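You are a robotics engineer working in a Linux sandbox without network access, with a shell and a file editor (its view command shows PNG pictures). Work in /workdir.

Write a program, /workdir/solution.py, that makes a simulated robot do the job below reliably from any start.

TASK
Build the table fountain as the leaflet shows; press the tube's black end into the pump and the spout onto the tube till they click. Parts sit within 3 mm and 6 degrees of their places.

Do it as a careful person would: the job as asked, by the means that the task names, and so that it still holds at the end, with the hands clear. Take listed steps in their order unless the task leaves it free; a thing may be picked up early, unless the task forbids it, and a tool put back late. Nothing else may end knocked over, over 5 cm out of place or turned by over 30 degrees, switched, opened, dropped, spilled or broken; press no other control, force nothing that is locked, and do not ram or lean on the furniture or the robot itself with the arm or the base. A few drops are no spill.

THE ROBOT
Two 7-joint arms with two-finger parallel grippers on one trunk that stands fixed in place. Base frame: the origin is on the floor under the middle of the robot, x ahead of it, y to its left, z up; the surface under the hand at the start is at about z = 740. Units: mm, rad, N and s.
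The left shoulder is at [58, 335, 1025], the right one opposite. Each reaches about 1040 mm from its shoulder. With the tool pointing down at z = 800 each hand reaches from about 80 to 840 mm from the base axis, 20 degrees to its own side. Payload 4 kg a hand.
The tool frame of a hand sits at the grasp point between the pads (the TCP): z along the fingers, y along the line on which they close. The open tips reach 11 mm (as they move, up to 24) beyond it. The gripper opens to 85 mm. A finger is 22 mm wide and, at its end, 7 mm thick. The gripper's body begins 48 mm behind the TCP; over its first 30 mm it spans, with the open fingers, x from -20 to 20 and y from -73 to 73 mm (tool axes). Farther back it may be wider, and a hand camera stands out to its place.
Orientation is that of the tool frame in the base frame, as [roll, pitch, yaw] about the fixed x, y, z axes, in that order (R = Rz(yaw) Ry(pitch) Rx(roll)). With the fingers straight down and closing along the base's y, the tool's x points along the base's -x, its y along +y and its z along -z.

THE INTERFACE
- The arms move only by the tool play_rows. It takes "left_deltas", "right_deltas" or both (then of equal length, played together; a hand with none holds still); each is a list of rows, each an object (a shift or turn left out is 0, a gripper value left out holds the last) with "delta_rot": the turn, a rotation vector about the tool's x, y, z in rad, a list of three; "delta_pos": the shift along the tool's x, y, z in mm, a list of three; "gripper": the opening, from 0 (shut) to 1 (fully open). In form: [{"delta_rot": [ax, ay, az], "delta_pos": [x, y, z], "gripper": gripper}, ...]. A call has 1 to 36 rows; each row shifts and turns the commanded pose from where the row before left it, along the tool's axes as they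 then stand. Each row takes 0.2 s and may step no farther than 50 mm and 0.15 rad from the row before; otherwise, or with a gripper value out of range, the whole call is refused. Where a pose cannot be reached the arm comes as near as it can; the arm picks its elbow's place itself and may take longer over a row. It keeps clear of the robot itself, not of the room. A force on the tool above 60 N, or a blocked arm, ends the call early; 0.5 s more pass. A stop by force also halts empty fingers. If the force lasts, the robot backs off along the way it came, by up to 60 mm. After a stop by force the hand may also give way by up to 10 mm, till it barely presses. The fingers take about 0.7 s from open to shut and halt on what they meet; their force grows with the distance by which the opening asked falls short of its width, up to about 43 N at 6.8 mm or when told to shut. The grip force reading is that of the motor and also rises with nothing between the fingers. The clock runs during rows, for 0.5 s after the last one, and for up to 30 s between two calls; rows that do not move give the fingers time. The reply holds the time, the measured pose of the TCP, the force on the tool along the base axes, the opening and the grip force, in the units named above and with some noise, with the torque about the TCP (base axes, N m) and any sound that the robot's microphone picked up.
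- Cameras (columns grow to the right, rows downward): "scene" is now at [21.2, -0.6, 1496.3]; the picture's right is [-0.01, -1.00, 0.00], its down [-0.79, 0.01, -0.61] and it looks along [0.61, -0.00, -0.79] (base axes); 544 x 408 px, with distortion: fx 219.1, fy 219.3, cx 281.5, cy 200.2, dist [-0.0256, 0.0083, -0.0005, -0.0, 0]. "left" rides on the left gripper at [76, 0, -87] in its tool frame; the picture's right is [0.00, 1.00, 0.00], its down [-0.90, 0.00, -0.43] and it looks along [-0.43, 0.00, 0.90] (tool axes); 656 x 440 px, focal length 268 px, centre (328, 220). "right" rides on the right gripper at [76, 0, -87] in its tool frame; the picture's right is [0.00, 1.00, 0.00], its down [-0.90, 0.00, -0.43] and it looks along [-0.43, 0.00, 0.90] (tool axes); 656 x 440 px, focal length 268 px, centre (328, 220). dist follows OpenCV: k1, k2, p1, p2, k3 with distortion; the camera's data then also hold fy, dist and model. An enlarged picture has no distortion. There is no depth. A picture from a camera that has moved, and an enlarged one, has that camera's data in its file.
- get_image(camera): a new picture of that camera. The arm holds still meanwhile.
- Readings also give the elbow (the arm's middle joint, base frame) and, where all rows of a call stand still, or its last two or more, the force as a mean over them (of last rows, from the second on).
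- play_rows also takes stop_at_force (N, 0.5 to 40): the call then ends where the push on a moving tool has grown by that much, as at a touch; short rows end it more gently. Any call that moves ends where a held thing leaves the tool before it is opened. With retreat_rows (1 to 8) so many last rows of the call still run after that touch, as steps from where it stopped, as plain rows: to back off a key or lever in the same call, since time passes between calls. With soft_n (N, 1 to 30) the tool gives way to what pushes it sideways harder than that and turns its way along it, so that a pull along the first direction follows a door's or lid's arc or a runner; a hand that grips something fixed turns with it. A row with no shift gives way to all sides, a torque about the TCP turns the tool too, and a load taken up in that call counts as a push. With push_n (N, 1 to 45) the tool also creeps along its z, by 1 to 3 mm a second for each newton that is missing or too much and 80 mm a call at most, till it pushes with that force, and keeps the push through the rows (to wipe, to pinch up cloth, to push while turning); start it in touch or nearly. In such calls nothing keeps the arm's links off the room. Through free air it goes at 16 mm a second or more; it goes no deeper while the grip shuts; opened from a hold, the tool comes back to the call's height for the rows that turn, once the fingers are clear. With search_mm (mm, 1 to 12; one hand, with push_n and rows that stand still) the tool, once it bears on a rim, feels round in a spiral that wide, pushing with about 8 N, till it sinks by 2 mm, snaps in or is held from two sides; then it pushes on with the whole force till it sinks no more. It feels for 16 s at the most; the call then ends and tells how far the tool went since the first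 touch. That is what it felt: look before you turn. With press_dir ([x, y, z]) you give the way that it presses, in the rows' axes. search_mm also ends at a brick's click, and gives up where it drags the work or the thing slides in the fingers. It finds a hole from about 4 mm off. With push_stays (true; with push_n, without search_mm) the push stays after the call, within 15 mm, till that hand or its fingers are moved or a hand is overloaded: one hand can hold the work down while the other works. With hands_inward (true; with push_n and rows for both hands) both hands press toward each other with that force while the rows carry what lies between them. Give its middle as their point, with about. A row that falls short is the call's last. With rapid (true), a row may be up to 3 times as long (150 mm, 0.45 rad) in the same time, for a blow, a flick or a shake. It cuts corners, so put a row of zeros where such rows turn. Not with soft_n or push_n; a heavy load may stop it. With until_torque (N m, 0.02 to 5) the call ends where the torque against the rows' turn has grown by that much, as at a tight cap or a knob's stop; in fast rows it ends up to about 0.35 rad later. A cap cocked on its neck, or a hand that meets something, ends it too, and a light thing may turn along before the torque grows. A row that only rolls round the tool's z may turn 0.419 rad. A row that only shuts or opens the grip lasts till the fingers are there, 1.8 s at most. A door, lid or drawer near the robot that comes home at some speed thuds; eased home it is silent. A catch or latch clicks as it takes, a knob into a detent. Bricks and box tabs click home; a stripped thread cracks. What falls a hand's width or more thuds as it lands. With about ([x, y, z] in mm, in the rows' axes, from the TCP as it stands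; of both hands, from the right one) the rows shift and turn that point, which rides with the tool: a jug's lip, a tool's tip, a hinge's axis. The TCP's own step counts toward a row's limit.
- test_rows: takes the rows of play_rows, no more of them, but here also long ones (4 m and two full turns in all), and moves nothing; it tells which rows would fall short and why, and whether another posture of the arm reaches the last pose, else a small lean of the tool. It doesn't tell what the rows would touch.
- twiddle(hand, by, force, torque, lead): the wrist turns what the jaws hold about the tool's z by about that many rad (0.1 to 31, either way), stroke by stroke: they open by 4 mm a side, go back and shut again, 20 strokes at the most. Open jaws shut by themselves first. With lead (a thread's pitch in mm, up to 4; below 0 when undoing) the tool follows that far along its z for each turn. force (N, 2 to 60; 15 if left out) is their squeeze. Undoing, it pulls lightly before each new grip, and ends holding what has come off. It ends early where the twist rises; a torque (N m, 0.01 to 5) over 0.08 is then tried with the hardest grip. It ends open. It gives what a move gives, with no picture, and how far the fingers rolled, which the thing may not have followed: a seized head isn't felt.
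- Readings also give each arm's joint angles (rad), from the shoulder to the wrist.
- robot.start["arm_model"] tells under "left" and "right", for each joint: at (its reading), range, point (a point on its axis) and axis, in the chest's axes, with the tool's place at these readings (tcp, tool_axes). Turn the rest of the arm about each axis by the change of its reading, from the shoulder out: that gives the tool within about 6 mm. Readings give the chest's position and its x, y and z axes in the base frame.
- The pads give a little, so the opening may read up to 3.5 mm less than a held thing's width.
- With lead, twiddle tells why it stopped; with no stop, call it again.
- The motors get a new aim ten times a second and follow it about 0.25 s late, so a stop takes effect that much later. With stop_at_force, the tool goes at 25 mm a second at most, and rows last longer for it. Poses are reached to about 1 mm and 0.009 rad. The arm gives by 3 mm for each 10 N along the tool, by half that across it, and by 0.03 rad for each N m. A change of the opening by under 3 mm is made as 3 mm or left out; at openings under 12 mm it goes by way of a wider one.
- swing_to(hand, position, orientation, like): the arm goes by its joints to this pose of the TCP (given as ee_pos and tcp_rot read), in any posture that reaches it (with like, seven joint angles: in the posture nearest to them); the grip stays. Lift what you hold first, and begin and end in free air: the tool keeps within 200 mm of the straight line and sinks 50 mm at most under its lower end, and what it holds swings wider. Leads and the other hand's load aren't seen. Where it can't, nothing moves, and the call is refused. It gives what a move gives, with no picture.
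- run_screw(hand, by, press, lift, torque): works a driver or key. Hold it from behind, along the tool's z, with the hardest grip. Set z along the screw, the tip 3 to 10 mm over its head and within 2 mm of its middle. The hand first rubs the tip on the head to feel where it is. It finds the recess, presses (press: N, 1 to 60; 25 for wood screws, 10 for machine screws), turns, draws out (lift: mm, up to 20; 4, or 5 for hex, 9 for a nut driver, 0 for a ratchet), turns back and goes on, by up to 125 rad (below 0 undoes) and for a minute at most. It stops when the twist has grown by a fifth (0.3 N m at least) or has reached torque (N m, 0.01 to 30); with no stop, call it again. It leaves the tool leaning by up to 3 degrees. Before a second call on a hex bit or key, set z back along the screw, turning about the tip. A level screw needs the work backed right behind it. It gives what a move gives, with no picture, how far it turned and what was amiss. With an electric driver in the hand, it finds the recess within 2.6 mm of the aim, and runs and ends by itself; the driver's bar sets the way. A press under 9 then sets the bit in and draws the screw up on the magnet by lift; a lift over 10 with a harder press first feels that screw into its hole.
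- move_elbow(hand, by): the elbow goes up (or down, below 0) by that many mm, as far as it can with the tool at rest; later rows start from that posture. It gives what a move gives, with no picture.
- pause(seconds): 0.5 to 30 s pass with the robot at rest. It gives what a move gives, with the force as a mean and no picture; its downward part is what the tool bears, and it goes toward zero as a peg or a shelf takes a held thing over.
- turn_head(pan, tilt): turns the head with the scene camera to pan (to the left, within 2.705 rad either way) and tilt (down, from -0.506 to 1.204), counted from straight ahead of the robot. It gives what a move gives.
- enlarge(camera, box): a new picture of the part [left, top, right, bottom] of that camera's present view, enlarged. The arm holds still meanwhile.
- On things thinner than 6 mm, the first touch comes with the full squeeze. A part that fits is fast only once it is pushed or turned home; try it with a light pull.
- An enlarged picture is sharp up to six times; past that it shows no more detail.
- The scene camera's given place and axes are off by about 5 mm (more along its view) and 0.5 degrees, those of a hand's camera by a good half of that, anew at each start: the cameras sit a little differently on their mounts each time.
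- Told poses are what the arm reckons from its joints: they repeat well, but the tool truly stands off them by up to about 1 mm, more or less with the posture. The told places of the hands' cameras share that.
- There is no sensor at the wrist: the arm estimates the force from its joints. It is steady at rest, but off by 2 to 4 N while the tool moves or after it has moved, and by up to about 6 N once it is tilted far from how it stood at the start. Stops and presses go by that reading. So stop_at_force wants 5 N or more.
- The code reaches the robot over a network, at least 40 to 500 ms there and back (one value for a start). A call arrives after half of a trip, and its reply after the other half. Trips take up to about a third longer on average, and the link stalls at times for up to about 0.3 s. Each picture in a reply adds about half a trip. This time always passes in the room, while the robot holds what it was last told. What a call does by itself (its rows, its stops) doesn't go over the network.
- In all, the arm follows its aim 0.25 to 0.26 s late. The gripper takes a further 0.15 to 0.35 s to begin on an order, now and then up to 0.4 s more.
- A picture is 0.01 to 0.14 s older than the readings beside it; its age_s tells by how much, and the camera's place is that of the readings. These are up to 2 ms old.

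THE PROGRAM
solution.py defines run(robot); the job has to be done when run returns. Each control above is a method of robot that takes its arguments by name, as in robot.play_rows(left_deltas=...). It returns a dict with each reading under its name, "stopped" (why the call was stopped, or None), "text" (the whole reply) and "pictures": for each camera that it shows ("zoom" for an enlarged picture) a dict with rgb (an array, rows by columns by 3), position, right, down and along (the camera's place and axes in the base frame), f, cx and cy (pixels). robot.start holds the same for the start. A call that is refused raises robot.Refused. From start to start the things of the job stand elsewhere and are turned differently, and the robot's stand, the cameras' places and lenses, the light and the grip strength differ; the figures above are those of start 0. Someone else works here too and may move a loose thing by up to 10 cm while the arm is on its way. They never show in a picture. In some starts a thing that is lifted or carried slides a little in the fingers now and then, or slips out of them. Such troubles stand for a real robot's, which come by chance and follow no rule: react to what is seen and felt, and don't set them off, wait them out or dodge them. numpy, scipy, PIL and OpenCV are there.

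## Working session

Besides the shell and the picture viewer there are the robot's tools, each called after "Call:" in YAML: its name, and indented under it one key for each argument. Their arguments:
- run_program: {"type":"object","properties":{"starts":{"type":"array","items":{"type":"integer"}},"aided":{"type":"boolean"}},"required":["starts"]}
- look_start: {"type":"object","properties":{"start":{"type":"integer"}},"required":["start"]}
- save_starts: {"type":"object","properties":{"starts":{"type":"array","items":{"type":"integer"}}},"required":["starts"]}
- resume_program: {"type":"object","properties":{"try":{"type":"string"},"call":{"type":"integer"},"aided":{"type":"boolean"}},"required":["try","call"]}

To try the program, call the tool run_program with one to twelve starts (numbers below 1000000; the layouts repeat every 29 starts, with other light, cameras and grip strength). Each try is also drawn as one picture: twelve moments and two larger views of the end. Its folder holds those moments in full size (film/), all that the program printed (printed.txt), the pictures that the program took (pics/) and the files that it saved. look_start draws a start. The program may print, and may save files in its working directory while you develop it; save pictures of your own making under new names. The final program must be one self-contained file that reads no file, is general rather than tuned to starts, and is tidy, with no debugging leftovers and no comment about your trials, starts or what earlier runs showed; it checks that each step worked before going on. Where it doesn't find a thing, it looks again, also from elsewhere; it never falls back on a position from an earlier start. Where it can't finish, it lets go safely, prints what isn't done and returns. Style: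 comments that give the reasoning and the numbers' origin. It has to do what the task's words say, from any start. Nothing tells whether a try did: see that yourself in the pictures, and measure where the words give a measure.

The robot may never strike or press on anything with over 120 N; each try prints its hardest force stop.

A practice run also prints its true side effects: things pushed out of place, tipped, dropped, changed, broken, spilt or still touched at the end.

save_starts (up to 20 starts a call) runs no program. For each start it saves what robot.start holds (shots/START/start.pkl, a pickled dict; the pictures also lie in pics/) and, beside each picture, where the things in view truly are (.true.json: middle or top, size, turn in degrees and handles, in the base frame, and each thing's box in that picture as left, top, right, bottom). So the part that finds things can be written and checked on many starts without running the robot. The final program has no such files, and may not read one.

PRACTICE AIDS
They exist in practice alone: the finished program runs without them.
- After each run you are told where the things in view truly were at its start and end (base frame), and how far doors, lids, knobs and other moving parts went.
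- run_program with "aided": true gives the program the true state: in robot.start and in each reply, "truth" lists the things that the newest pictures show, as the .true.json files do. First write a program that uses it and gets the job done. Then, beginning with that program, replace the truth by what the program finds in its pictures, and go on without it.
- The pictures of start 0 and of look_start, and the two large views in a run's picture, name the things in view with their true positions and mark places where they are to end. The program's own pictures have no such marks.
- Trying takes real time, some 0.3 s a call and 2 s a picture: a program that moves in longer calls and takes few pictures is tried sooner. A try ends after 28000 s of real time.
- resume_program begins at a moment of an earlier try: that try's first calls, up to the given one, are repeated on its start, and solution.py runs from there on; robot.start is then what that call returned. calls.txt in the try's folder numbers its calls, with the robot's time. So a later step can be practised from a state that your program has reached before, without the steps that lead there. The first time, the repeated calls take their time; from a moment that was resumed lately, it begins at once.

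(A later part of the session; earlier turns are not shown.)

```bash
cd /workdir && cat dev/m_view.py dev/m_fine.py
```

```text
def project(pic, points):
    """Pixels of base-frame points; points behind the camera land far outside the picture."""
    d = np.asarray(points, float) - pic["position"]
    depth = np.maximum(d @ pic["along"], 1e-3)
    return np.stack([pic["cx"] + pic["f"] * (d @ pic["right"]) / depth,
                     pic["cy"] + pic["f"] * (d @ pic["down"]) / depth], -1)


def sample(image, pixels):
    pixels = pixels.astype(np.float32)
    return cv2.remap(image, pixels[..., 0], pixels[..., 1], cv2.INTER_LINEAR, borderValue=(np.nan,) * 3)


def log_colours(pic, blur):
    """Logarithms turn the unknown gain and colour cast into plain offsets."""
    return np.log(cv2.GaussianBlur(pic["rgb"].astype(np.float32), (0, 0), blur) + 4)


CELL = 2.0
CORNER = np.array([240.0, -740.0])
GROUND = np.stack(np.meshgrid(CORNER[0] + CELL * np.arange(440), CORNER[1] + CELL * np.arange(700),
                              [TABLE], indexing="ij"), -1)[:, :, 0]


class Overview:
    """Pictures from one viewpoint, laid flat on the table top and sorted by colour."""

    def __init__(self, pics):
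        self.eye = np.array(pics[0]["position"], float)
        flat = np.full(GROUND.shape, np.nan, np.float32)
        for pic in pics:
            colours = log_colours(pic, 0.7)
            if "blind" in pic:
                colours[pic["blind"]] = np.nan
            tile = sample(colours, project(pic, GROUND))
            shared = np.isfinite(tile[..., 0] + flat[..., 0])
            if shared.sum() > 500:
                tile += np.median(flat[shared] - tile[shared], 0)
            flat = np.where(np.isnan(flat), tile, flat)
        self.seen = np.isfinite(flat[..., 0])
        flat = np.nan_to_num(flat)
        tone = np.dstack([flat[..., 0] - flat[..., 1], flat[..., 2] - flat[..., 1], flat.mean(2)])

        # The table fills most of the near middle, so the median there is its colour. A smooth fit
        # then follows its shading, which spans a factor of two from front to back.
        x, y = (GROUND[..., 0] - 600) / 400, GROUND[..., 1] / 400
        tone -= np.median(tone[self.seen & (np.abs(x) < 0.65) & (np.abs(y) < 0.95)], 0)
        terms = np.dstack([x ** 0, x, y, x * x, x * y, y * y])
        local = tone
        for limits in ((0.08, 0.15, 0.5), (0.06, 0.10, 0.3), (0.06, 0.10, 0.25)):
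            fits = (self.seen & (np.abs(local) < limits).all(2))[::4, ::4]
            local = tone - terms @ np.linalg.lstsq(terms[::4, ::4][fits], tone[::4, ::4][fits], rcond=None)[0]

        # Limits lie halfway between the parts' colours: log(R/G), log(B/G), log(brightness), less the table's.
        red, blue, light = tone[..., 0], tone[..., 1], local[..., 2]
        grey = (red > -0.31) & (local[..., 0] < -0.07) & (local[..., 1] > 0.03) & (blue < 0.4)
        self.masks = {
            "blue": (blue > 0.45) & (red < -0.15),
            "lime": (blue < -0.55) & (red < -0.13),
            "brass": (blue < -0.45) & (red > -0.13) & (red < 0.42),
            "red": red > 0.42,
            "green": (red < -0.54) & (np.abs(blue) < 0.4),
            "celadon": (red > -0.56) & (red < -0.31) & (np.abs(blue - 0.07) < 0.2) & (light > 0.1),
            "white": grey & (light > 0.25),
            "black": grey & (light < -0.15),
            "wood": (np.abs(red) < 0.12) & (blue > -0.55) & (local[..., 1] < -0.06) & (light > 0.17),
            "table": (np.abs(local[..., 0] - 0.02) < 0.09) & (np.abs(local[..., 1] + 0.03) < 0.13)
                     & (light > -0.9) & (light < 0.24),
        }
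        self.masks = {name: mask & self.seen for name, mask in self.masks.items()}
        bare = ndimage.binary_opening(self.masks["table"], iterations=4)
        labels = ndimage.label(bare)[0]
        biggest = np.argwhere(labels == np.argmax(np.bincount(labels[bare], minlength=1)))
        hull = cv2.convexHull(biggest[:, ::-1].astype(np.int32))
        self.top = cv2.fillConvexPoly(np.zeros(bare.shape, np.uint8), hull, 1) > 0
        self.bright = self.seen & (light > 0.24)
        self.open = self.seen.copy()                    # not yet explained by a known thing

    def flatten(self, xy, height):
        """Where a point this high above the table appears on it, and by how much it is enlarged."""
        scale = (self.eye[2] - TABLE) / (self.eye[2] - TABLE - height)
        return self.eye[:2] + (xy - self.eye[:2]) * scale, scale

    @staticmethod
    def at(mask, xy):
        i, j = np.moveaxis(np.round((xy - CORNER) / CELL).astype(int), -1, 0)
        inside = (i >= 0) & (i < mask.shape[0]) & (j >= 0) & (j < mask.shape[1])
        return mask[i * inside, j * inside] & inside

    def outline(self, part, xy, foot=0.0):
        """24 points round the silhouette of the part for each of the places xy."""
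        ways = circle(24)
        rims = []
        for height, radius in part.discs:
            centre, scale = self.flatten(xy, foot + height)
            rims.append(centre[:, None] + radius * scale * ways)
        rims = np.array(rims)
        outermost = (rims * ways).sum(-1).argmax(0)
        return np.take_along_axis(rims, outermost[None, ..., None], 0)[0]

    def claim(self, part, foot):
        rim = self.outline(part, foot[None, :2], foot[2] - TABLE)[0] + 4 * circle(24)
        corners = np.round((rim - CORNER) / CELL)[:, ::-1].astype(np.int32)
        self.open &= cv2.fillPoly(np.zeros(self.open.shape, np.uint8), [corners], 1) == 0

    def find(self, part, wrong=()):
        """The place where the part's colour best fills its silhouette and ends at its edge, or None."""
        mask, ways = self.masks[part.colour] & self.open, circle(24)
        places = GROUND[::2, ::2, :2][self.top[::2, ::2]]
        near = ndimage.uniform_filter(mask.astype(np.float32), int(part.radius)) > 0.15
        places = places[self.at(near, self.flatten(places, part.height / 2)[0])]
        for xy in wrong:
            places = places[np.linalg.norm(places - xy, axis=1) > 20]
        if part is PARTS["tube"]:
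            # Too thin for an outline: brass from the block up to the tip, none beside or beyond it.
            inside, beyond = (np.stack([self.flatten(places, h)[0] for h in heights], 1)
                              for heights in (range(38, 208, 6), [16, 22, 28, 214, 220, 226] * 5))
            outside = np.hstack([inside + [0, 13], inside - [0, 13], beyond])
            foreign = 0.5 * (1 - self.at(self.masks["wood"], self.flatten(places, 30)[0][:, None] + 17 * ways).mean(1))
        else:
            rim = self.outline(part, places)
            middle = rim.mean(1, keepdims=True)
            inside = np.hstack([rim - 3 * ways, middle + 0.65 * (rim - middle), middle + 0.3 * (rim - middle)[:, ::2]])
            outside = np.hstack([rim + 5 * ways, rim + 11 * ways])
            # A part has table round it; white all round means a picture on a leaflet.
            foreign = 0.4 * self.at(self.open & ~self.masks["table"], outside).mean(1) \
                + 0.5 * self.at(self.open & self.masks["white"], outside).mean(1)
        score = self.at(mask, inside).mean(1) / np.maximum(self.at(self.open, inside).mean(1), 0.7) \
            - self.at(mask, outside).mean(1) - foreign
        self.best = score.max(initial=0)  # DBG
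        if score.max(initial=0) < 0.2:
            return None
        around = np.linalg.norm(places - places[score.argmax()], axis=1) < 20
        return places[around & (score > score.max() - 0.05)].mean(0)

    def clutter(self):
        """Points on whatever stands on the table and has not been claimed.

        A thing stands where the table is hidden, and is no taller than the line of sight over it."""
        other = self.seen & ~self.masks["table"] & (self.top | self.bright)
        other = ndimage.binary_closing(ndimage.binary_opening(other, iterations=2), iterations=4)
        other &= ~ndimage.binary_dilation(self.seen & ~self.open, iterations=6)
        other = ndimage.binary_opening(other, iterations=4)
        bare = ndimage.binary_erosion(self.seen, iterations=8) & ~ndimage.binary_fill_holes(other)
        heights = np.arange(0, 290, 8)
        solid = np.stack([other[::4, ::4]] + [~self.at(bare, self.flatten(GROUND[::4, ::4, :2], h)[0])
                                              for h in heights[1:]], -1).cumprod(-1) > 0
        i, j, k = np.nonzero(solid & ~ndimage.binary_erosion(solid, border_value=1))
        return GROUND[4 * i, 4 * j] + heights[k, None] * UP


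def find_axis(pic, marks, foot, reach, near_half=False):
    """Score (0 to 1) and foot of the upright part whose circles best lie on edges, within reach of foot.

    Only the direction of an edge counts, since gloss and shade can turn its contrast either way."""
    cell = 0.25
    count = int((reach + max(r for _, r in marks) + 3) / cell)
    ticks = cell * np.arange(-count, count + 1)
    grid = np.stack(np.meshgrid(ticks, ticks, [0.0], indexing="ij"), -1)[:, :, 0]
    away, angle = np.hypot(grid[..., 0], grid[..., 1]), np.arctan2(grid[..., 1], grid[..., 0])
    colours, score = log_colours(pic, 1.0), 0
    for height, radius in marks:
        flat = cv2.GaussianBlur(sample(colours, project(pic, foot + grid + height * UP)), (0, 0), 0.3 / cell)
        gx, gy = np.nan_to_num(np.gradient(flat, axis=(0, 1)))
        power = (gx * gx + gy * gy).sum(2)
        power += 4 * np.median(power) + 1e-9
        ring = np.exp(-0.5 * ((away - radius) / (0.15 + 0.01 * radius)) ** 2)
        if near_half:       # a convolution mirrors its kernel, so this is the half toward the camera
            ring *= grid @ (foot - pic["position"]) > 0
        for edges, pattern in ((gx * gx - gy * gy, np.cos(2 * angle)), (2 * gx * gy, np.sin(2 * angle))):
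            score = score + fftconvolve(edges.sum(2) / power, ring * pattern / ring.sum(), "same") / len(marks)
    score[away > reach] = 0
    best = np.unravel_index(score.argmax(), score.shape)
    return float(score[best]), foot + grid[best]


def fit_circle(pic, centre, radius):
    """Fits the edge near this level circle. Gives the share of it that was found, and its centre.

    The centre is moved along the line of sight until the radius is right."""
    ways, steps = np.c_[circle(72), np.zeros(72)], np.linspace(-0.9, 0.9, 37)
    colours = cv2.GaussianBlur(np.sqrt(pic["rgb"].astype(np.float32)), (0, 0), 1.0)
    fit = np.array([0.0, 0.0, radius])
    for _ in range(3):
        spokes = centre + np.r_[fit[:2], 0] + ways[:, None] * (fit[2] + steps)[:, None]
        slope = ndimage.gaussian_filter(np.nan_to_num(sample(colours, project(pic, spokes))), (0.5, 2, 0), (0, 1, 0))
        peak = np.linalg.norm(slope, axis=2).argmax(1)
        edge = (spokes[np.arange(72), peak] - centre)[(peak > 2) & (peak < 34), :2]

        def misses(guess):
            return np.r_[np.linalg.norm(edge - guess[:2], axis=1) - guess[2], 0.3 * (guess[2] - radius)]
        fit = least_squares(misses, fit, loss="cauchy", f_scale=0.12).x
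    seen = centre + np.r_[fit[:2], 0]
    return np.sum(np.abs(misses(fit)[:-1]) < 0.25) / 72, pic["position"] + (seen - pic["position"]) * radius / fit[2]


@dataclass
class Sighting:
    """The middle of a circle as seen from eye: sure across the line of sight, less so along it."""
    eye: np.ndarray
    point: np.ndarray

    def at_height(self, z):
        return self.eye + (self.point - self.eye) * (z - self.eye[2]) / (self.point[2] - self.eye[2])

    def misses(self, point, along_error):
        way = (self.point - self.eye) / np.linalg.norm(self.point - self.eye)
        off = point - self.point
        return np.r_[(off - (off @ way) * way) / 0.3, off @ way / along_error]
```

```bash
cd /workdir && cat dev/m_arm.py
```

```text
TRAVEL = 1080.0             # at this height hand and part pass over the leaflets, whose tops are at 1006


class Arm:
    def __init__(self, robot, hand):
        self.robot, self.hand, self.reading = robot, hand, robot.start
        self.chain = Chain(robot.start, hand)
        self.side = 1 if hand == "left" else -1
        self.parked = np.array([420.0, 480.0 * self.side, 1120.0, rad(15) * self.side, rad(30)])
        self.rest = self.chain.solve(np.array([-0.3, 0.1, 0, 2.0, 0, 0.5, 0]), self.parked, 60)
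        self.az = 0.0
        self.lens = robot.start["pictures"][hand]
        self.camera = (self.lens["position"] - self.p) @ self.R
        self.camera_axes = self.R.T @ np.column_stack([self.lens[axis] for axis in ("right", "down", "along")])
        self.axis = None                # the middle of the basin as this arm measures it
        self.mount = np.zeros(6)        # shift and turn of the camera off its told place, in the tool frame

    def read(self, name):
        return np.array(self.reading[f"{self.hand}_{name}"], float)

    @property
    def p(self):
        return self.read("ee_pos")

    @property
    def R(self):
        return Rotation.from_euler("xyz", self.read("tcp_rot")).as_matrix()

    @property
    def pose(self):
        R = self.R
        az = np.arctan2(R[0, 1], -R[1, 1])
        az += 2 * np.pi * np.round((self.az - az) / (2 * np.pi))
        return np.r_[self.p, az, np.arctan2(R[2, 0], -R[2, 2])]

    def play(self, rows, **how):
        for i in range(0, len(rows), 36):
            self.reading = self.robot.play_rows(**{f"{self.hand}_deltas": rows[i:i + 36]}, **how)
            note(self.reading)  # DBG
            if self.reading["stopped"]:
                break
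        return self.reading["stopped"]

    def go(self, *targets, step=40.0, opening=None, **how):
        p, R, last, rows = self.p, self.R, self.pose, []
        for target in targets:
            for via in between(last, target, step):
                R1 = tool_axes(*via[3:])
                rows.append({"delta_pos": (R.T @ (via[:3] - p)).tolist(), "delta_rot": turn_between(R, R1).tolist()})
                p, R = via[:3], R1
            last = target
        if opening is not None:
            rows[0]["gripper"] = opening / 85
        stopped = self.play(rows, **how)
        self.az = last[3]
        log('   ', self.hand[0], 'go', np.round(last[:3],1), np.round(np.degrees(last[3:])), 'err', np.round(self.p-last[:3],1), 'F', self.read('wrist_force'), 'w', self.read('grip_width'), 't', self.reading['clock'], 'q', np.round(self.read('joint angles'),1))  # DBG
        return stopped

    def move(self, *targets, within=2.5, opening=None):
        """A move through free air, corrected until it ends within so many mm, seen from above."""
        for _ in range(4):
            stopped = self.go(*targets, opening=opening)
            miss = self.p - targets[-1][:3]
            if stopped or np.linalg.norm(miss) > 8:
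                raise Trouble(stopped or f"the {self.hand} arm fell short")
            if np.linalg.norm(miss * [1, 1, 0.3]) < within:
                break
            targets = targets[-1:]

    def grip(self, opening):
        self.play([{"gripper": opening / 85}])
        log('    grip', opening, self.read('grip_width'), self.read('grip_force'), 'F', self.read('wrist_force'))  # DBG
        return float(self.read("grip_width"))

    def look(self, point, span):
        """An enlarged picture from the hand camera that shows span mm all round the point."""
        seen = ((point - self.p) @ self.R - self.camera) @ self.camera_axes
        size = np.array(self.lens["rgb"].shape[1::-1])
        half = size * np.clip(2 * self.lens["f"] * span / seen[2] / size[1], 1 / 6, 1) / 2
        middle = np.clip([self.lens["cx"], self.lens["cy"]] + self.lens["f"] * seen[:2] / seen[2], half, size - half)
        reply = self.robot.enlarge(camera=self.hand, box=[*(middle - half).tolist(), *(middle + half).tolist()])
        pic = dict(reply["pictures"]["zoom"])
        turn = cv2.Rodrigues(self.R @ self.mount[3:])[0]
        pic.update({axis: turn @ pic[axis] for axis in ("right", "down", "along")},
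                   position=pic["position"] + self.R @ self.mount[:3])
        keep(reply, pic)  # DBG
        return pic

    def sight(self, part, foot, reach, rises=(0,)):
        """Sighting of the part's first mark if the part stands within reach of foot, else None."""
        height, radius = part.marks[0]
        pic = self.look(foot + height * UP, reach + max(r for _, r in part.marks) + 4)
        score, found = max((find_axis(pic, part.marks, foot + rise * UP, reach) for rise in rises), key=lambda r: r[0])
        share, centre = fit_circle(pic, found + height * UP, radius)
        seen = Sighting(pic["position"], centre)
        if cheat(part, foot, reach, pic, score, share, seen): return seen  # DBG
        return seen if score > 0.4 and share > 0.45 else None

    def trace(self, q, start, targets, points=None, opening=85.0):
        """Follows a path in the model. Gives the last posture, least joint margin and least clearance."""
        margin, clear = np.inf, np.inf
        for target in targets:
            for via in between(start, target):
                q = self.chain.solve(q, via)
                if q is None:
                    return None, -1.0, -1.0
                margin = min(margin, self.chain.margin(q))
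                if points is not None:
                    elbow, wrist = self.chain.forward(q)[2][[3, 5]]
                    clear = min(clear, hand_clearance(points, via, opening), rod_clearance(points, elbow, wrist, 55),
                                elbow[2] - TABLE - 150, 760 - abs(elbow[1]))
            start = target
        return q, margin, clear

    def park(self):
        """Goes up and out of the scene camera's view, into the posture from which paths are planned."""
        here, q = self.pose, self.read("joint angles")
        if np.linalg.norm(here - self.parked) < 3:
            return
        high = at_height(here, max(here[2], TRAVEL))
        margin, turns = max((self.trace(q, here, [high, self.parked + [0, 0, 0, turns * 2 * np.pi, 0]])[1], turns)
                            for turns in (-1, 0, 1))
        self.go(high, *([self.parked + [0, 0, 0, turns * 2 * np.pi, 0]] if margin > 0 else []))
        if np.abs(self.read("joint angles") - self.rest).max() > 0.6 or margin <= 0:
            try:
                self.reading = self.robot.swing_to(
                    hand=self.hand, position=self.parked[:3].tolist(), like=self.rest.tolist(),
                    orientation=Rotation.from_matrix(tool_axes(*self.parked[3:])).as_euler("xyz").tolist())
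            except self.robot.Refused as why:
                log('    REFUSED', why)  # DBG
                pass            # paths are then planned from the posture that it has
            log('    swung', margin, self.read('joint angles'), self.reading['clock'])  # DBG
        self.az = self.parked[3]
```

```bash
cd /workdir && cat dev/m_job.py
```

```text
# Large things claim their places first, so that they are not taken for smaller ones of their colour.
SEARCH_ORDER = ("basin", "tube", "block", "large dish", "middle dish", "cover", "small dish",
                "brown bead", "blue bead", "spout", "white bead", "pump")


@dataclass
class Plan:
    """How a hand takes a part and from where it builds it in. The tilt stays, so the part stays upright."""
    arm: Arm
    part: Part
    tilt: float
    az: float
    place_az: float = 0.0
    slack: float = 20.0

    @property
    def opening(self):
        return self.part.width + self.slack

    def holding(self, foot, az):
        """The pose that has the part's foot there and the part between the pads' outer halves."""
        rise = self.part.low + 24 * np.cos(self.tilt) + 11 * np.sin(self.tilt)
        back = 6 if self.part.width < 15 else 14 * np.sin(self.tilt)
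        return pose(foot, foot[2] + rise, az, self.tilt, back)

    def approach(self, foot):
        """Poses high over the part, just over its top for a look, and round it."""
        grasp = self.holding(foot, self.az)
        return at_height(grasp, TRAVEL), at_height(grasp, max(grasp[2] + 50, foot[2] + self.part.height + 45)), grasp


class Job:
    def __init__(self, robot):
        self.robot = robot
        self.arms = [Arm(robot, "left"), Arm(robot, "right")]
        self.built = []
        self.feet = {}                                  # where each thing stands
        self.wrong = {name: [] for name in PARTS}       # places that a close look has ruled out
        self.bias = np.zeros(3)                         # what the scene camera's place is off by
        self.basin = None
        self.clutter = np.zeros((0, 3))

    # Looking over the table

    def scene_view(self):
        for arm in self.arms:
            arm.park()
        pic = self.robot.get_image(camera="scene")["pictures"]["scene"]
        tiles = []
        for sides in ((-60, 580), (-640, 60)):
            corners = project(pic, [[x, y, TABLE] for x in (270, 1120) for y in sides])
            box = np.clip([corners.min(0), corners.max(0)], 0, pic["rgb"].shape[1::-1])
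            reply = self.robot.enlarge(camera="scene", box=box.ravel().tolist())
            keep(reply)  # DBG
            tile = reply["pictures"]["zoom"]
            tiles.append(dict(tile, position=tile["position"] + self.bias))
        return Overview(tiles)

    def seat(self, name):
        return self.basin + (FLOOR + STEPS[name].seat) * UP

    def survey(self):
        view = self.scene_view()
        self.feet = {}
        for name in sorted(SEARCH_ORDER, key=lambda name: name not in self.built):
            if name in self.built:
                foot = self.seat(name)
            elif name == "basin" and self.basin is not None:
                foot = self.basin
            else:
                xy = view.find(PARTS[name], self.wrong[name])
                log(f'  find {name} {view.best:.2f}', xy, true(name))  # DBG
                if xy is None:
                    continue
                foot = np.r_[xy, TABLE + IN_BLOCK * (name == "tube")]
            view.claim(PARTS[name], foot)
            self.feet[name] = foot
        self.clutter = view.clutter()

    def obstacles(self, *without):
        return np.vstack([self.clutter] + [PARTS[name].skin(foot) for name, foot in self.feet.items()
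                                           if name not in without])

    # Calibration

    def calibrate(self, arm):
        """Finds the hand camera's true place on the hand from views of the basin's ring."""
        part, basin = PARTS["basin"], self.feet["basin"].copy()
        ring_z = TABLE + part.marks[0][0]
        ahead = np.arctan2(*(basin - arm.chain.points[1])[1::-1])
        views, points = [], self.obstacles()
        arm.mount = np.zeros(6)
        for turn, tilt, height in ((0, 35, 330), (-60, 35, 180), (60, 35, 180), (0, 15, 180), (0, 50, 220)):
            for share in (1.0, 0.7, 0.4):
                az = ahead + rad(turn) * share
                over = np.r_[np.r_[basin[:2], ring_z + height] - tool_axes(az, rad(tilt)) @ arm.camera, az, rad(tilt)]
                path = [over] if views else [at_height(over, TRAVEL), over]
                _, margin, clear = arm.trace(arm.read("joint angles"), arm.pose, path, points)
                if margin > 0.15 and clear > 10:
                    break
            else:
                log('  SKIPPED view', turn, tilt, margin, clear)  # DBG
                continue
            arm.move(*path, opening=85)
            seen = arm.sight(part, basin, 12 if views else 40, rises=np.linspace(-12, 12, 7))
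            if seen is None:
                raise Trouble("the basin's ring was not seen")
            basin[:2] = seen.at_height(ring_z)[:2]
            views.append((arm.R, seen))

        def misses(x):
            # Weighted by the errors that the robot's description gives: 3 mm and 0.3 degrees.
            out = [x[:3] / 3, x[3:6] / rad(0.3)]
            for R, seen in views:
                eye = seen.eye + R @ x[:3]
                moved = Sighting(eye, eye + cv2.Rodrigues(R @ x[3:6])[0] @ (seen.point - seen.eye))
                out.append(moved.misses(np.r_[x[6:], ring_z], 0.005 * (eye[2] - ring_z)))
            return np.concatenate(out)
        fit = least_squares(misses, np.r_[np.zeros(6), basin[:2]], x_scale=[1, 1, 1, 0.003, 0.003, 0.003, 1, 1])
        log('  mount', fit.x[:3], np.degrees(fit.x[3:6]), 'ring', fit.x[6:], true('basin'), '\n', fit.fun[6:].reshape(-1, 4).T)  # DBG
        if np.abs(fit.fun).max() > 8:
            raise Trouble("the views of the basin's ring do not agree")
        arm.mount = fit.x[:6]
        self.basin = arm.axis = np.r_[fit.x[6:], TABLE]

    # Planning

    def plan(self, name):
        """The most natural grasp that keeps hand and arm clear of everything else."""
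        part, foot = STEPS[name], self.feet[name]
        points = self.obstacles(name)
        points = points[np.linalg.norm(points[:, :2] - foot[:2], axis=1) > part.radius + 2] if name != "tube" else points
        near = points[np.linalg.norm(points[:, :2] - foot[:2], axis=1) < 340]
        options = []
        for arm in self.arms:
            away = foot - arm.chain.points[1]
            for rank, tilt in enumerate(part.tilts):
                for turn in range(-150, 151, 10):
                    for slack in (20, 12):
                        plan = Plan(arm, part, rad(tilt), np.arctan2(away[1], away[0]) + rad(turn), slack=slack)
                        high, _, grasp = plan.approach(foot)
                        clear = min(hand_clearance(near, at, plan.opening) for at in between(high, grasp, 25))
                        cost = abs(turn) / 60 + rank / 2 + (slack < 20) + np.linalg.norm(away) / 300 \
                            + max(0, 25 - clear) ** 2 / 60
                        if clear > 2:
                            options.append((cost, clear, plan))
        for cost, clear, plan in sorted(options, key=lambda option: option[0]):
            if self.can_reach(name, plan, points):
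                log(f'  plan {plan.arm.hand} az {np.degrees(plan.az):.0f} tilt {np.degrees(plan.tilt):.0f} place {np.degrees(plan.place_az):.0f} slack {plan.slack} clear {clear:.0f} cost {cost:.1f}')  # DBG
                return plan
        raise Trouble("no grasp is clear")

    def can_reach(self, name, plan, points):
        """Follows the whole step in the arm's model, and picks the side from which the part is built in."""
        arm = plan.arm
        high, _, grasp = plan.approach(self.feet[name])
        q, margin, clear = arm.trace(arm.read("joint angles"), arm.pose, [high, grasp, high], points, plan.opening)
        if margin < 0.12 or clear < 2:
            return False
        away, seat = self.basin - arm.chain.points[1], self.seat(name)
        others = self.obstacles(name, *self.built)
        for turn in (0, -25, 25, -50, 50):
            plan.place_az = np.arctan2(away[1], away[0]) + rad(turn)
            seated = plan.holding(seat, plan.place_az)
            _, margin, clear = arm.trace(q, high, [at_height(seated, TRAVEL), seated], others, plan.opening)
            if margin > 0.12 and clear > 12:
                return True
        return False

    # One step of the leaflet

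    def take(self, name, plan):
        arm, part, foot = plan.arm, plan.part, self.feet[name]
        high, hover, _ = plan.approach(foot)
        arm.move(high, hover, opening=plan.opening)
        seen = arm.sight(part, foot, 25)
        if seen is None:
            self.wrong[name].append(foot[:2])
            raise Trouble("it is not where it seemed to be")
        foot = self.feet[name] = seen.at_height(foot[2] + part.height) - part.height * UP
        _, hover, grasp = plan.approach(foot)
        arm.move(hover, within=1.0)
        if arm.go(grasp, stop_at_force=8):
            raise Trouble("the hand touched something on its way down")
        if abs(arm.grip(0) - part.width + 1) > 3:
            raise Trouble("the grip is not as wide as the part")
        held = self.in_hand(arm, part, (foot - arm.p) @ arm.R, 6)
        arm.move(at_height(grasp, TRAVEL))
        return held

    def in_hand(self, arm, part, held, reach):
        """Where the held part's foot is in the tool frame."""
        foot = arm.p + arm.R @ held
        seen = arm.sight(part, foot, reach)
        if seen is None:
            raise Trouble("it is not seen in the hand")
        now = (seen.at_height(foot[2] + part.height) - part.height * UP - arm.p) @ arm.R
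        log('  held', now, 'change', arm.R @ (now - held), 'tcp', arm.p)  # DBG
        return now

    def locate(self, plan, held, name):
        """The mouth that the part goes onto, sighted past the held part from its left and its right."""
        arm, target = plan.arm, PARTS[name]
        foot = self.basin if name == "basin" else self.seat(name)
        mouth = foot + target.marks[0][0] * UP
        R = tool_axes(plan.place_az, plan.tilt)
        lift = 55 if name == "basin" else 25
        eye = R @ (arm.camera - held)                   # from the part's foot
        views = []
        for side in (1, -1):
            way, offsets = heading(plan.place_az + side * rad(50)), []
            for height, radius in (*(disc for disc in plan.part.discs if disc[0] < 100), (-(R @ held)[2], 30)):
                scale = (eye[2] + lift) / (eye[2] - height)
                offsets.append((1 - scale) * eye * [1, 1, 0] + (radius * scale + target.marks[0][1] + 10) * way)
            beside = mouth + lift * UP - max(offsets, key=lambda offset: offset @ way) - R @ held
            beside = np.r_[beside, plan.place_az, plan.tilt]
            arm.move(*([] if views else [at_height(beside, TRAVEL)]), beside)
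            seen = arm.sight(target, foot, 8)
            if seen is None:
                raise Trouble(f"the {name} is not where it was")
            views.append(seen)
        fit = least_squares(lambda x: np.r_[views[0].misses(x, 20), views[1].misses(x, 20), (x[2] - mouth[2]) / 2], mouth)
        log('  mouth', fit.x, fit.fun, true(name))  # DBG
        return fit.x

    def plumb_tube(self, plan, held):
        """Leans the hand until the tube hangs upright, and gives its black end in the tool frame."""
        arm, tube = plan.arm, plan.part
        tip = held + tube.height * UP @ tool_axes(0, plan.tilt)
        for _ in range(4):
            top = arm.p + arm.R @ tip
            seen = arm.sight(tube, top - tube.height * UP, 10)
            foot = arm.p + arm.R @ held
            score, foot = find_axis(arm.look(foot, 25), BLACK_END, foot, 16, near_half=True)
            if seen is None or score < 0.3:
                raise Trouble("it is not seen in the hand")
            tip, held = (seen.at_height(top[2]) - arm.p) @ arm.R, (foot - arm.p) @ arm.R
            tilt = np.arctan2(tip[0] - held[0], held[2] - tip[2])
            log(f'  plumb {score:.2f}', foot, held, f'lean {np.degrees(tilt - plan.tilt):.2f}', true('tube'))  # DBG
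            if abs(tilt - plan.tilt) < rad(0.8):
                return held
            plan.tilt = tilt
            arm.move(np.r_[foot - tool_axes(plan.place_az, tilt) @ held, plan.place_az, tilt])
        raise Trouble("it does not hang upright")

    def build_in(self, name, plan, held):
        arm, part = plan.arm, plan.part
        seat = arm.axis + (FLOOR + part.seat) * UP
        for aside in ((0, 0), (0, 0), (2, 0), (-2, 0), (0, 2), (0, -2)):
            mouth = self.locate(plan, held, {"pump": "basin", "tube": "pump"}.get(name, "tube"))
            held = self.plumb_tube(plan, held) if name == "tube" else self.in_hand(arm, part, held, 10)
            R = tool_axes(plan.place_az, plan.tilt)

            def foot_at(point):
                return np.r_[point - R @ held, plan.place_az, plan.tilt]
            mouth += aside[0] * heading(plan.place_az) + aside[1] * R[:, 1]
            over = foot_at(mouth + 12 * UP)
            arm.move(at_height(over, arm.p[2]), over, within=0.6)
            log('  lean', mouth[:2] - seat[:2])  # DBG
            if name in ("tube", "spout"):
                path = [foot_at(np.r_[mouth[:2], seat[2] - 12])]
            else:
                entered = mouth - min(part.height, mouth[2] - seat[2] - 6) * UP
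                path = [foot_at(entered), foot_at(seat), foot_at(seat - 12 * UP)][2 * (name == "pump"):]
            stopped = arm.go(*path, step=10, stop_at_force=7)
            above = arm.p[2] - foot_at(seat)[2]
            log(f'  seat {above:.1f}', true(name))  # DBG
            if stopped and "left the tool" in stopped:
                raise Trouble("it slipped out")
            if -4 < above < 8:
                break
            log('NOTE not seated')  # DBG
            arm.move(at_height(arm.pose, over[2]))
        else:
            raise Trouble("it did not go down to its seat")
        if name in ("tube", "spout"):
            self.press(arm)
        if name == "spout" and np.linalg.norm(mouth[:2] - seat[:2]) > 1.2:
            arm.move(at_height(foot_at(seat), arm.p[2]), within=0.6)
        arm.grip(plan.opening)
        here = arm.pose
        back = pose(here, here[2] + 20, *here[3:], 45)
        arm.move(back, at_height(back, TRAVEL))

    def press(self, arm):
        for sunk in range(2, 32, 2):
            arm.go(arm.pose - [0, 0, 2, 0, 0])
            if "snap" in arm.reading["text"]:
                break
        else:
            log('NOTE no snap')  # DBG
        arm.go(arm.pose + [0, 0, sunk - 2, 0, 0])

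    def build(self):
        self.robot.turn_head(pan=0, tilt=0.87)
        self.survey()
        for arm in self.arms:
            self.calibrate(arm)
            arm.park()
        self.bias += self.basin - self.feet["basin"]
        for name in STEPS:
            for attempt in range(3):
                log('==', name, attempt)  # DBG
                self.survey()
                try:
                    if name not in self.feet:
                        raise Trouble("not found")
                    plan = self.plan(name)
                    held = self.take(name, plan)
                    self.build_in(name, plan, held)
                except Trouble as why:
                    print(name, str(why)[:70]); log('TROUBLE', why)
                    if float(plan.arm.read("grip_width")) > 3 and float(plan.arm.read("grip_force")) > 10: return
                    for k in range(2): keep(self.robot.get_image(camera=plan.arm.hand)); log('NOTE after', true(name), plan.arm.p)
                    continue
                self.built.append(name)
                break
            else:
                return
        self.survey()
        log([(k, true(k)) for k in STEPS])  # DBG


def run(robot):
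    job = Job(robot)
    try:
        job.build()
    except Trouble as why:
        print("stopped after", job.built[-1:], why); log('TROUBLE', why)
    finally:  # DBG
        dump()  # DBG
```

```bash
cd /workdir && cat dev/build.py dev/ed.py dev/sum.py dev/seen.py dev/mont.py; ls runs; ls runs/012_start10; python3 dev/sum.py 012 | cut -c1-220 | head -150
```

```text
import sys,re
final='final' in sys.argv
mods=['head']+([] if final else ['dbg'])+['kin','parts','view','fine','arm','job']
s=''.join(open(f'/workdir/dev/m_{m}.py').read() for m in mods)
if final: s=''.join(l for l in s.splitlines(True) if not l.rstrip().endswith('# DBG'))
if 'cheat' in sys.argv: s=s.replace('CHEAT = False','CHEAT = True')
open('/workdir/solution.py','w').write(s); compile(s,'solution.py','exec'); print(len(s.splitlines()),'lines')
def sub(f,a,b,n=1):
    f=f'/workdir/dev/m_{f}.py'; s=open(f).read(); assert a in s,(f,a); open(f,'w').write(s.replace(a,b,n))
def cut(f,a,b,new):
    """replace from the start of a up to (not including) b"""
    f=f'/workdir/dev/m_{f}.py'; s=open(f).read(); i=s.index(a); j=s.index(b,i+1) if b else len(s); open(f,'w').write(s[:i]+new+s[j:])
import sys,glob,re
for d in sorted(glob.glob(f'/workdir/runs/{sys.argv[1]}_*'),key=lambda d:int(d.split('start')[-1])):
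    print('##',d.split('/')[-1]); cur=''
    for l in open(d+'/log.txt'):
        if l.startswith('=='): cur=l[3:].strip()
        bad=any(k in l for k in ('TROUBLE','SKIP','REFUSED','NOTE')) or ('TEXT' in l and 'as much as was asked' not in l and "['heard: snap']" not in l)
        m=re.search(r'held .* change \[(.*?)\]',l)
        if m and sum(float(v)**2 for v in m.group(1).split())>2.0**2: bad=True
        m=re.search(r'score (\S+) share (\S+)',l)
        if m and (float(m.group(1))<0.5 or float(m.group(2))<0.55): bad=True
        m=re.search(r'lean \[(.*?)\]',l)
        if m and sum(float(v)**2 for v in m.group(1).split())>2.0**2: bad=True
        if bad: print('  ',cur,'|',l.strip()[:int(sys.argv[2]) if len(sys.argv)>2 else 150])
import pickle,glob,os,sys
_d=os.getcwd(); os.chdir('/tmp'); exec(open('/workdir/solution.py').read()); os.chdir(_d)
def seen(run):
    out=pickle.load(open(f'/workdir/runs/{run}/seen.pkl','rb'))
    for s in out: s['pic']['rgb']=cv2.imdecode(s['pic']['rgb'],1)
    return out
def tile(items,f,cols=6,w=270):
    ims=[]
    for lab,im in items:
        im=cv2.resize(np.ascontiguousarray(im[:,:,::-1]),(w,w*im.shape[0]//im.shape[1]),interpolation=cv2.INTER_AREA); cv2.putText(im,lab,(2,12),0,0.42,(0,255,255),1); ims.append(im)
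    ims+=[0*ims[0]]*(-len(ims)%cols)
    cv2.imwrite(f,np.vstack([np.hstack(ims[i:i+cols]) for i in range(0,len(ims),cols)]))
import sys, cv2, numpy as np, os
out, cols, scale = sys.argv[1], int(sys.argv[2]), float(sys.argv[3])
ims=[]
for f in sys.argv[4:]:
    im=cv2.imread(f); im=cv2.resize(im,None,fx=scale,fy=scale,interpolation=cv2.INTER_AREA if scale<1 else cv2.INTER_CUBIC)
    cv2.putText(im,os.path.basename(f)[:-4],(3,14),0,0.45,(0,255,255),1); ims.append(im)
h=max(i.shape[0] for i in ims); w=max(i.shape[1] for i in ims)
rows=(len(ims)+cols-1)//cols
M=np.zeros((rows*h,cols*w,3),np.uint8)
for k,i in enumerate(ims): M[k//cols*h:k//cols*h+i.shape[0],k%cols*w:k%cols*w+i.shape[1]]=i
cv2.imwrite(out,M)
002_start0
003_start0
004_start0
005_start0
006_start0
007_start0
008_start0
009_start1
009_start11
009_start12
009_start14
009_start17
009_start19
009_start3
009_start5
009_start7
009_start8
010_start0
010_start1
010_start5
011_start0
011_start1
011_start2
011_start3
011_start4
011_start6
011_start7
011_start8
012_start1
012_start10
012_start11
012_start12
012_start13
012_start14
012_start15
012_start16
012_start6
012_start7
012_start8
012_start9
calls.txt
film
film.png
log.txt
pics
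printed.txt
seen.pkl
solution.py
## 012_start1
   middle dish 0 | sight#35 middle dish score 0.30 share 0.38 [ 716.04 -166.91  766.  ] dz -12.4 TRUE [667.0, -165.0] z [740.0, 766.0] tilt 0
   middle dish 0 | TROUBLE it is not where it seemed to be
   middle dish 0 | NOTE after TRUE [667.0, -165.0] z [740.0, 766.0] tilt 0 [ 713.8 -163.   824.4]
   middle dish 0 | NOTE after TRUE [667.0, -165.0] z [740.0, 766.0] tilt 0 [ 713.8 -163.   824.4]
## 012_start6
   brown bead 0 | sight#40 brown bead score 0.18 share 0.46 [771.87 259.08 764.  ] dz -3.1 TRUE [794.0, 249.0] z [740.0, 764.0] tilt 0
   brown bead 0 | TROUBLE it is not where it seemed to be
   brown bead 0 | NOTE after TRUE [818.0, 235.0] z [740.0, 764.0] tilt 0 [745.4 280.7 819. ]
   brown bead 0 | NOTE after TRUE [818.0, 235.0] z [740.0, 764.0] tilt 0 [745.4 280.7 819. ]
## 012_start7
   blue bead 0 | held [-14.32  -0.19  25.25] change [-4.42  2.47  0.  ] tcp [ 657.5  125.8 1034.7]
## 012_start8
   cover 0 | lean [-2.33 -0.15]
   large dish 0 | TEXT ['stopped in row 4 (right hand): the held thing left the tool; the commanded pose is now the measured one']
   large dish 0 | TROUBLE stopped in row 4 (right hand): the held thing left the tool; the commanded pose is now the measured one
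   large dish 0 | NOTE after TRUE [551.0, -265.0] z [740.0, 766.0] tilt 0 [ 537.8 -261.   900.7]
   large dish 0 | NOTE after TRUE [551.0, -265.0] z [740.0, 766.0] tilt 0 [ 537.8 -261.   900.7]
   small dish 0 | TEXT ['stopped in row 4 (left hand): the held thing left the tool; the commanded pose is now the measured one']
   small dish 0 | TROUBLE stopped in row 4 (left hand): the held thing left the tool; the commanded pose is now the measured one
   small dish 0 | NOTE after TRUE [694.0, 190.0] z [740.0, 766.0] tilt 0 [688.5 192.  910.5]
   small dish 0 | NOTE after TRUE [694.0, 190.0] z [740.0, 766.0] tilt 0 [688.5 192.  910.5]
## 012_start9
    | SKIPPED view 0 50 -1.0 -1.0
## 012_start10
   pump 0 | sight#14 pump score 0.52 share 0.49 [656.04  88.71 855.29] dz -4.5 TRUE [650.0, 92.0] z [806.0, 848.0] tilt 0
   pump 0 | held [-0.11  0.33 41.16] change [ 5.85 -3.51  0.  ] tcp [647.1  94.2 853.1]
   pump 0 | NOTE not seated
   pump 0 | TEXT ['stopped in row 5 (left hand): the held thing left the tool; the commanded pose is now the measured one']
   pump 0 | TROUBLE stopped in row 5 (left hand): the held thing left the tool; the commanded pose is now the measured one
   pump 0 | NOTE after TRUE [586.0, 27.0] z [739.0, 802.0] tilt 91 [589.2  -4.2 963.2]
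   pump 0 | NOTE after TRUE [586.0, 27.0] z [739.0, 802.0] tilt 91 [589.2  -4.2 963.2]
   pump 1 | TROUBLE no grasp is clear
   pump 1 | NOTE after TRUE [586.0, 27.0] z [739.0, 802.0] tilt 91 [ 419.3  480.1 1119.6]
   pump 1 | NOTE after TRUE [586.0, 27.0] z [739.0, 802.0] tilt 91 [ 419.3  480.1 1119.6]
   pump 2 | TROUBLE no grasp is clear
   pump 2 | NOTE after TRUE [586.0, 27.0] z [739.0, 802.0] tilt 91 [ 419.3  480.1 1119.6]
   pump 2 | NOTE after TRUE [586.0, 27.0] z [739.0, 802.0] tilt 91 [ 419.3  480.1 1119.6]
## 012_start11
## 012_start12
   tube 0 | sight#15 tube score 0.85 share 0.47 [668.89 235.55 948.  ] dz 34.1 TRUE [668.0, 236.0] z [746.0, 948.0] tilt 0
## 012_start13
   tube 0 | lean [-2.02 -0.3 ]
   middle dish 0 | sight#35 middle dish score 0.31 share 0.38 [ 719.52 -225.17  766.  ] dz -2.0 TRUE [667.0, -237.0] z [740.0, 766.0] tilt 0
   middle dish 0 | TROUBLE it is not where it seemed to be
   middle dish 0 | NOTE after TRUE [650.0, -243.0] z [740.0, 766.0] tilt 0 [ 713.  -214.   824.7]
   middle dish 0 | NOTE after TRUE [650.0, -243.0] z [740.0, 766.0] tilt 0 [ 713.  -214.   824.7]
## 012_start14
   spout 0 | sight#55 spout score 0.26 share 0.57 [500.62 -55.1  777.  ] dz -11.9 TRUE [445.0, -33.0] z [740.0, 778.0] tilt 1
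   spout 0 | TROUBLE it is not where it seemed to be
   spout 0 | NOTE after TRUE [426.0, -31.0] z [740.0, 777.0] tilt 0 [485.1 -44.2 822.4]
   spout 0 | NOTE after TRUE [426.0, -31.0] z [740.0, 777.0] tilt 0 [485.1 -44.2 822.4]
## 012_start15
## 012_start16
   cover 0 | TEXT ['stopped in row 5 (left hand): the held thing left the tool; the commanded pose is now the measured one']
   cover 0 | TROUBLE stopped in row 5 (left hand): the held thing left the tool; the commanded pose is now the measured one
   cover 0 | NOTE after TRUE [647.0, 287.0] z [713.0, 828.0] tilt 124 [576.2 195.9 978.5]
   cover 0 | NOTE after TRUE [645.0, 287.0] z [715.0, 827.0] tilt 124 [576.2 195.9 978.5]
   cover 1 | sight#22 cover score 0.32 share 0.44 [682.4  279.14 808.  ] dz -0.2 TRUE [643.0, 287.0] z [717.0, 825.0] tilt 123
   cover 1 | TROUBLE it is not where it seemed to be
   cover 1 | NOTE after TRUE [643.0, 287.0] z [717.0, 825.0] tilt 123 [652.2 283.7 867.5]
   cover 1 | NOTE after TRUE [643.0, 287.0] z [717.0, 825.0] tilt 123 [652.2 283.7 867.5]
   cover 2 | sight#23 cover score 0.35 share 0.44 [635.6  311.66 808.  ] dz 0.3 TRUE [643.0, 287.0] z [717.0, 825.0] tilt 123
   cover 2 | TROUBLE it is not where it seemed to be
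   cover 2 | NOTE after TRUE [643.0, 287.0] z [717.0, 825.0] tilt 123 [629.8 292.2 868.2]
   cover 2 | NOTE after TRUE [643.0, 287.0] z [717.0, 825.0] tilt 123 [629.8 292.2 868.2]
```

View /workdir/runs/012_start10/film.png

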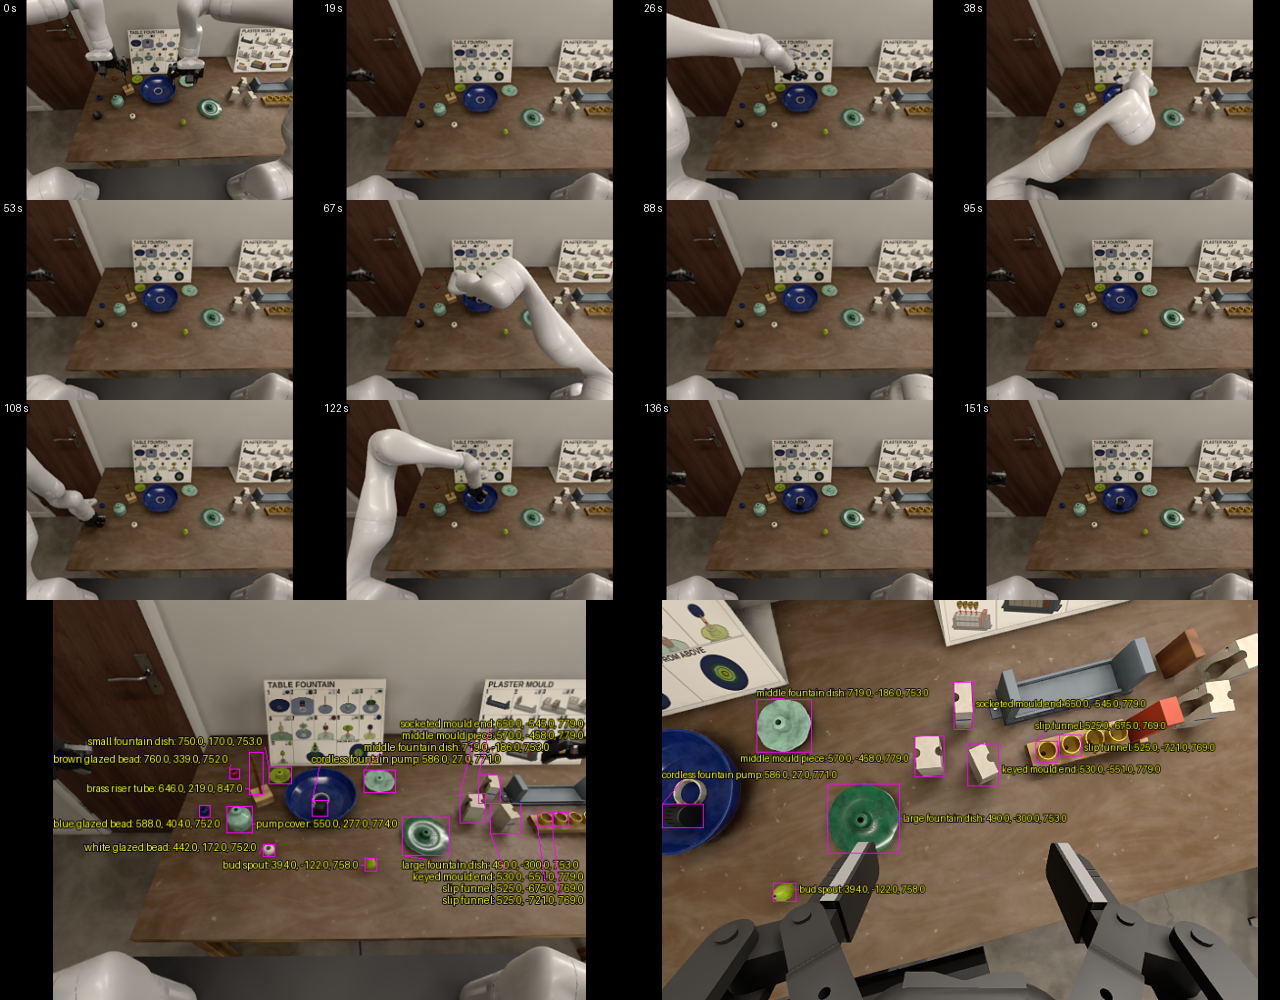

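```bash
cd /workdir && awk '/== pump 0/,/== pump 1/' runs/012_start10/log.txt | grep -v "  find" | cut -c1-230; echo; awk '/== cover 0/,/== cover 1/' runs/012_start16/log.txt | grep -v "  find" | cut -c1-230; ls runs/012_start10/pics | tail -30
```

```text
== pump 0
  plan left az 7 tilt 15 place -29 slack 20 clear 30 cost 2.1
    l go [449.1 379.6 829. ] [ 7. 15.] err [-0.4  0.2 -0. ] F [ 0.2 -0.7  1.1] w 64.5 t 101.0 q [-0.2  0.4 -0.1  2.3  0.1  0.2 -0.1]
  sight#10 pump score 0.85 share 0.94 [452.57 381.48 782.  ] dz -0.8 TRUE [452.0, 381.0] z [740.0, 782.0] tilt 0
    l go [449.  381.1 829. ] [ 7. 15.] err [-0.5  0.7 -0.3] F [-0.1 -1.2  0.8] w 64.5 t 102.7 q [-0.2  0.4 -0.1  2.3  0.1  0.2 -0.1]
    l go [449.  381.1 779. ] [ 7. 15.] err [-0.2 -0.7  0.3] F [0.  0.1 1.5] w 64.5 t 105.6 q [-0.2  0.6 -0.   2.3  0.2  0.  -0.1]
    grip 0 43.1 26.3 F [-0.4  0.2  4.3]
  sight#11 pump score 0.67 share 0.92 [452.82 381.02 782.  ] dz -1.0 TRUE [453.0, 381.0] z [740.0, 782.0] tilt 0
  held [-6.69  0.05 39.41] change [ 0.25 -0.46  0.  ] tcp [449.1 380.6 779.8]
    l go [ 449.   381.1 1080. ] [ 7. 15.] err [-0.2 -0.4 -0.6] F [ 0.2 -0.3 -0.7] w 42.8 t 111.0 q [-0.3  0.  -0.2  1.8 -0.   1.1  0. ]
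    l go [576.8 -33.9 853.8] [-29.  15.] err [ 2.1  0.8 -1.5] F [ 0.  -1.   0.1] w 42.8 t 115.3 q [ 0.4  0.8 -0.4  1.4  0.5  0.8 -0.5]
  sight#12 basin score 0.80 share 0.97 [629.81  19.98 759.  ] dz -1.0 TRUE [630.0, 20.0] z [740.0, 790.0] tilt 0
    l go [647.2  94.1 853.8] [-29.  15.] err [-0.1  0.1 -0.7] F [-0.6 -0.6  0. ] w 42.8 t 118.5 q [ 0.1  0.8 -0.5  1.4  0.4  0.8 -0.2]
  sight#13 basin score 0.83 share 1.00 [630.9   20.75 759.  ] dz -1.3 TRUE [630.0, 20.0] z [740.0, 790.0] tilt 0
  mouth [630.13  20.45 757.55] [ 0.92 -0.33 -0.1   0.03 -0.92  0.33  0.21  0.01 -0.73] TRUE [630.0, 20.0] z [740.0, 790.0] tilt 0
  sight#14 pump score 0.52 share 0.49 [656.04  88.71 855.29] dz -4.5 TRUE [650.0, 92.0] z [806.0, 848.0] tilt 0
  held [-0.11  0.33 41.16] change [ 5.85 -3.51  0.  ] tcp [647.1  94.2 853.1]
    l go [621.   25.8 809.3] [-29.  15.] err [0.7 1.4 0.2] F [-0.5 -1.5  0.3] w 42.8 t 122.3 q [ 0.3  0.9 -0.4  1.4  0.5  0.7 -0.3]
    l go [621.   25.8 809.3] [-29.  15.] err [-1.6 -0.  -0.9] F [-0.2 -0.7 -0.5] w 42.8 t 123.4 q [ 0.3  0.9 -0.4  1.4  0.5  0.7 -0.3]
    l go [621.   25.8 809.3] [-29.  15.] err [ 1.4 -0.   0.6] F [-0.3 -1.7  0.4] w 42.8 t 124.5 q [ 0.3  0.9 -0.4  1.4  0.5  0.7 -0.3]
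    l go [621.   25.8 809.3] [-29.  15.] err [-0.4 -0.3  0.6] F [ 0.5 -0.4  0.1] w 42.8 t 125.7 q [ 0.3  0.9 -0.4  1.4  0.5  0.7 -0.3]
  lean [ 0.34 -0.04]
    TEXT ["stopped in row 2 (left hand): the force on the tool changed by as much as was asked; the commanded pose now lies on the row's line, as far along as th"]
    l go [620.7  25.9 776.8] [-29.  15.] err [-0.2 -0.5 27.8] F [ 0.1 -0.8  1.6] w 42.8 t 127.2 q [ 0.3  0.9 -0.4  1.4  0.5  0.7 -0.3]
  seat 15.8 TRUE [650.0, 92.0] z [806.0, 848.0] tilt 0
NOTE not seated
    l go [620.5  25.4 809.3] [-29.  15.] err [ 0.1 -0.2  0.3] F [-0.4 -1.  -2.3] w 42.8 t 128.3 q [ 0.3  0.9 -0.4  1.4  0.5  0.7 -0.3]
    TEXT ['stopped in row 5 (left hand): the held thing left the tool; the commanded pose is now the measured one']
    l go [565.6 -27.1 853.8] [-29.  15.] err [ 23.6  22.9 109.4] F [ 0.7 -0.2  1.7] w 12.4 t 130.4 q [ 0.3  0.7 -0.5  1.3  0.4  1.  -0.3]
TROUBLE stopped in row 5 (left hand): the held thing left the tool; the commanded pose is now the measured one
NOTE after TRUE [586.0, 27.0] z [739.0, 802.0] tilt 91 [589.2  -4.2 963.2]
NOTE after TRUE [586.0, 27.0] z [739.0, 802.0] tilt 91 [589.2  -4.2 963.2]
== pump 1

== cover 0
    l go [ 420.  480. 1120.] [15. 30.] err [-1.2  0.7  1. ] F [ 1.3  0.6 -1. ] w 29.9 t 182.9 q [-0.  -0.2  0.4  1.9  0.   0.9  0.1]
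  plan left az -15 tilt 52 place -33 slack 20 clear 30 cost 2.1
    l go [576.  197.5 867.4] [-15.  52.] err [-1.  -0.5 -0.8] F [ 0.5 -1.  -1.1] w 51.3 t 189.6 q [ 0.1  0.6 -0.2  2.4 -0.1 -0.8  0.2]
  sight#20 cover score 0.99 share 1.00 [588.22 193.91 808.  ] dz -3.4 TRUE [589.0, 194.0] z [740.0, 808.0] tilt 0
    l go [577.6 196.8 867.4] [-15.  52.] err [0.8 0.4 0.3] F [ 1.2 -0.1 -1. ] w 51.3 t 192.0 q [ 0.1  0.6 -0.2  2.4 -0.1 -0.8  0.2]
    l go [577.6 196.8 817.4] [-15.  52.] err [-0.1  0.2  1. ] F [ 0.8 -1.3 -2. ] w 51.3 t 194.8 q [ 0.1  0.8 -0.2  2.4 -0.1 -0.9  0.2]
    grip 0 29.9 35.2 F [ 0.9 -1.  -1.8]
  sight#21 cover score 0.95 share 1.00 [588.21 194.31 808.  ] dz -1.1 TRUE [589.0, 195.0] z [740.0, 808.0] tilt 0
  held [-55.14  -0.5   57.22] change [-0.01  0.4   0.  ] tcp [577.5 196.9 818.7]
    TEXT ['stopped in row 5 (left hand): the held thing left the tool; the commanded pose is now the measured one']
    l go [ 577.6  196.8 1080. ] [-15.  52.] err [  -1.4   -0.9 -101.5] F [ 1.3 -0.8 -1.3] w 0.0 t 199.4 q [ 0.1  0.3 -0.2  2.3 -0.2 -0.3  0.2]
TROUBLE stopped in row 5 (left hand): the held thing left the tool; the commanded pose is now the measured one
NOTE after TRUE [647.0, 287.0] z [713.0, 828.0] tilt 124 [576.2 195.9 978.5]
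NOTE after TRUE [645.0, 287.0] z [715.0, 827.0] tilt 124 [576.2 195.9 978.5]
== cover 1
059_zoom.json
059_zoom.png
061_zoom.json
061_zoom.png
062_zoom.json
062_zoom.png
072_left.json
072_left.png
073_left.json
073_left.png
075_scene.json
075_scene.png
076_zoom.json
076_zoom.png
077_zoom.json
077_zoom.png
078_left.json
078_left.png
079_left.json
079_left.png
080_scene.json
080_scene.png
081_zoom.json
081_zoom.png
082_zoom.json
082_zoom.png
083_left.json
083_left.png
084_left.json
084_left.png
```

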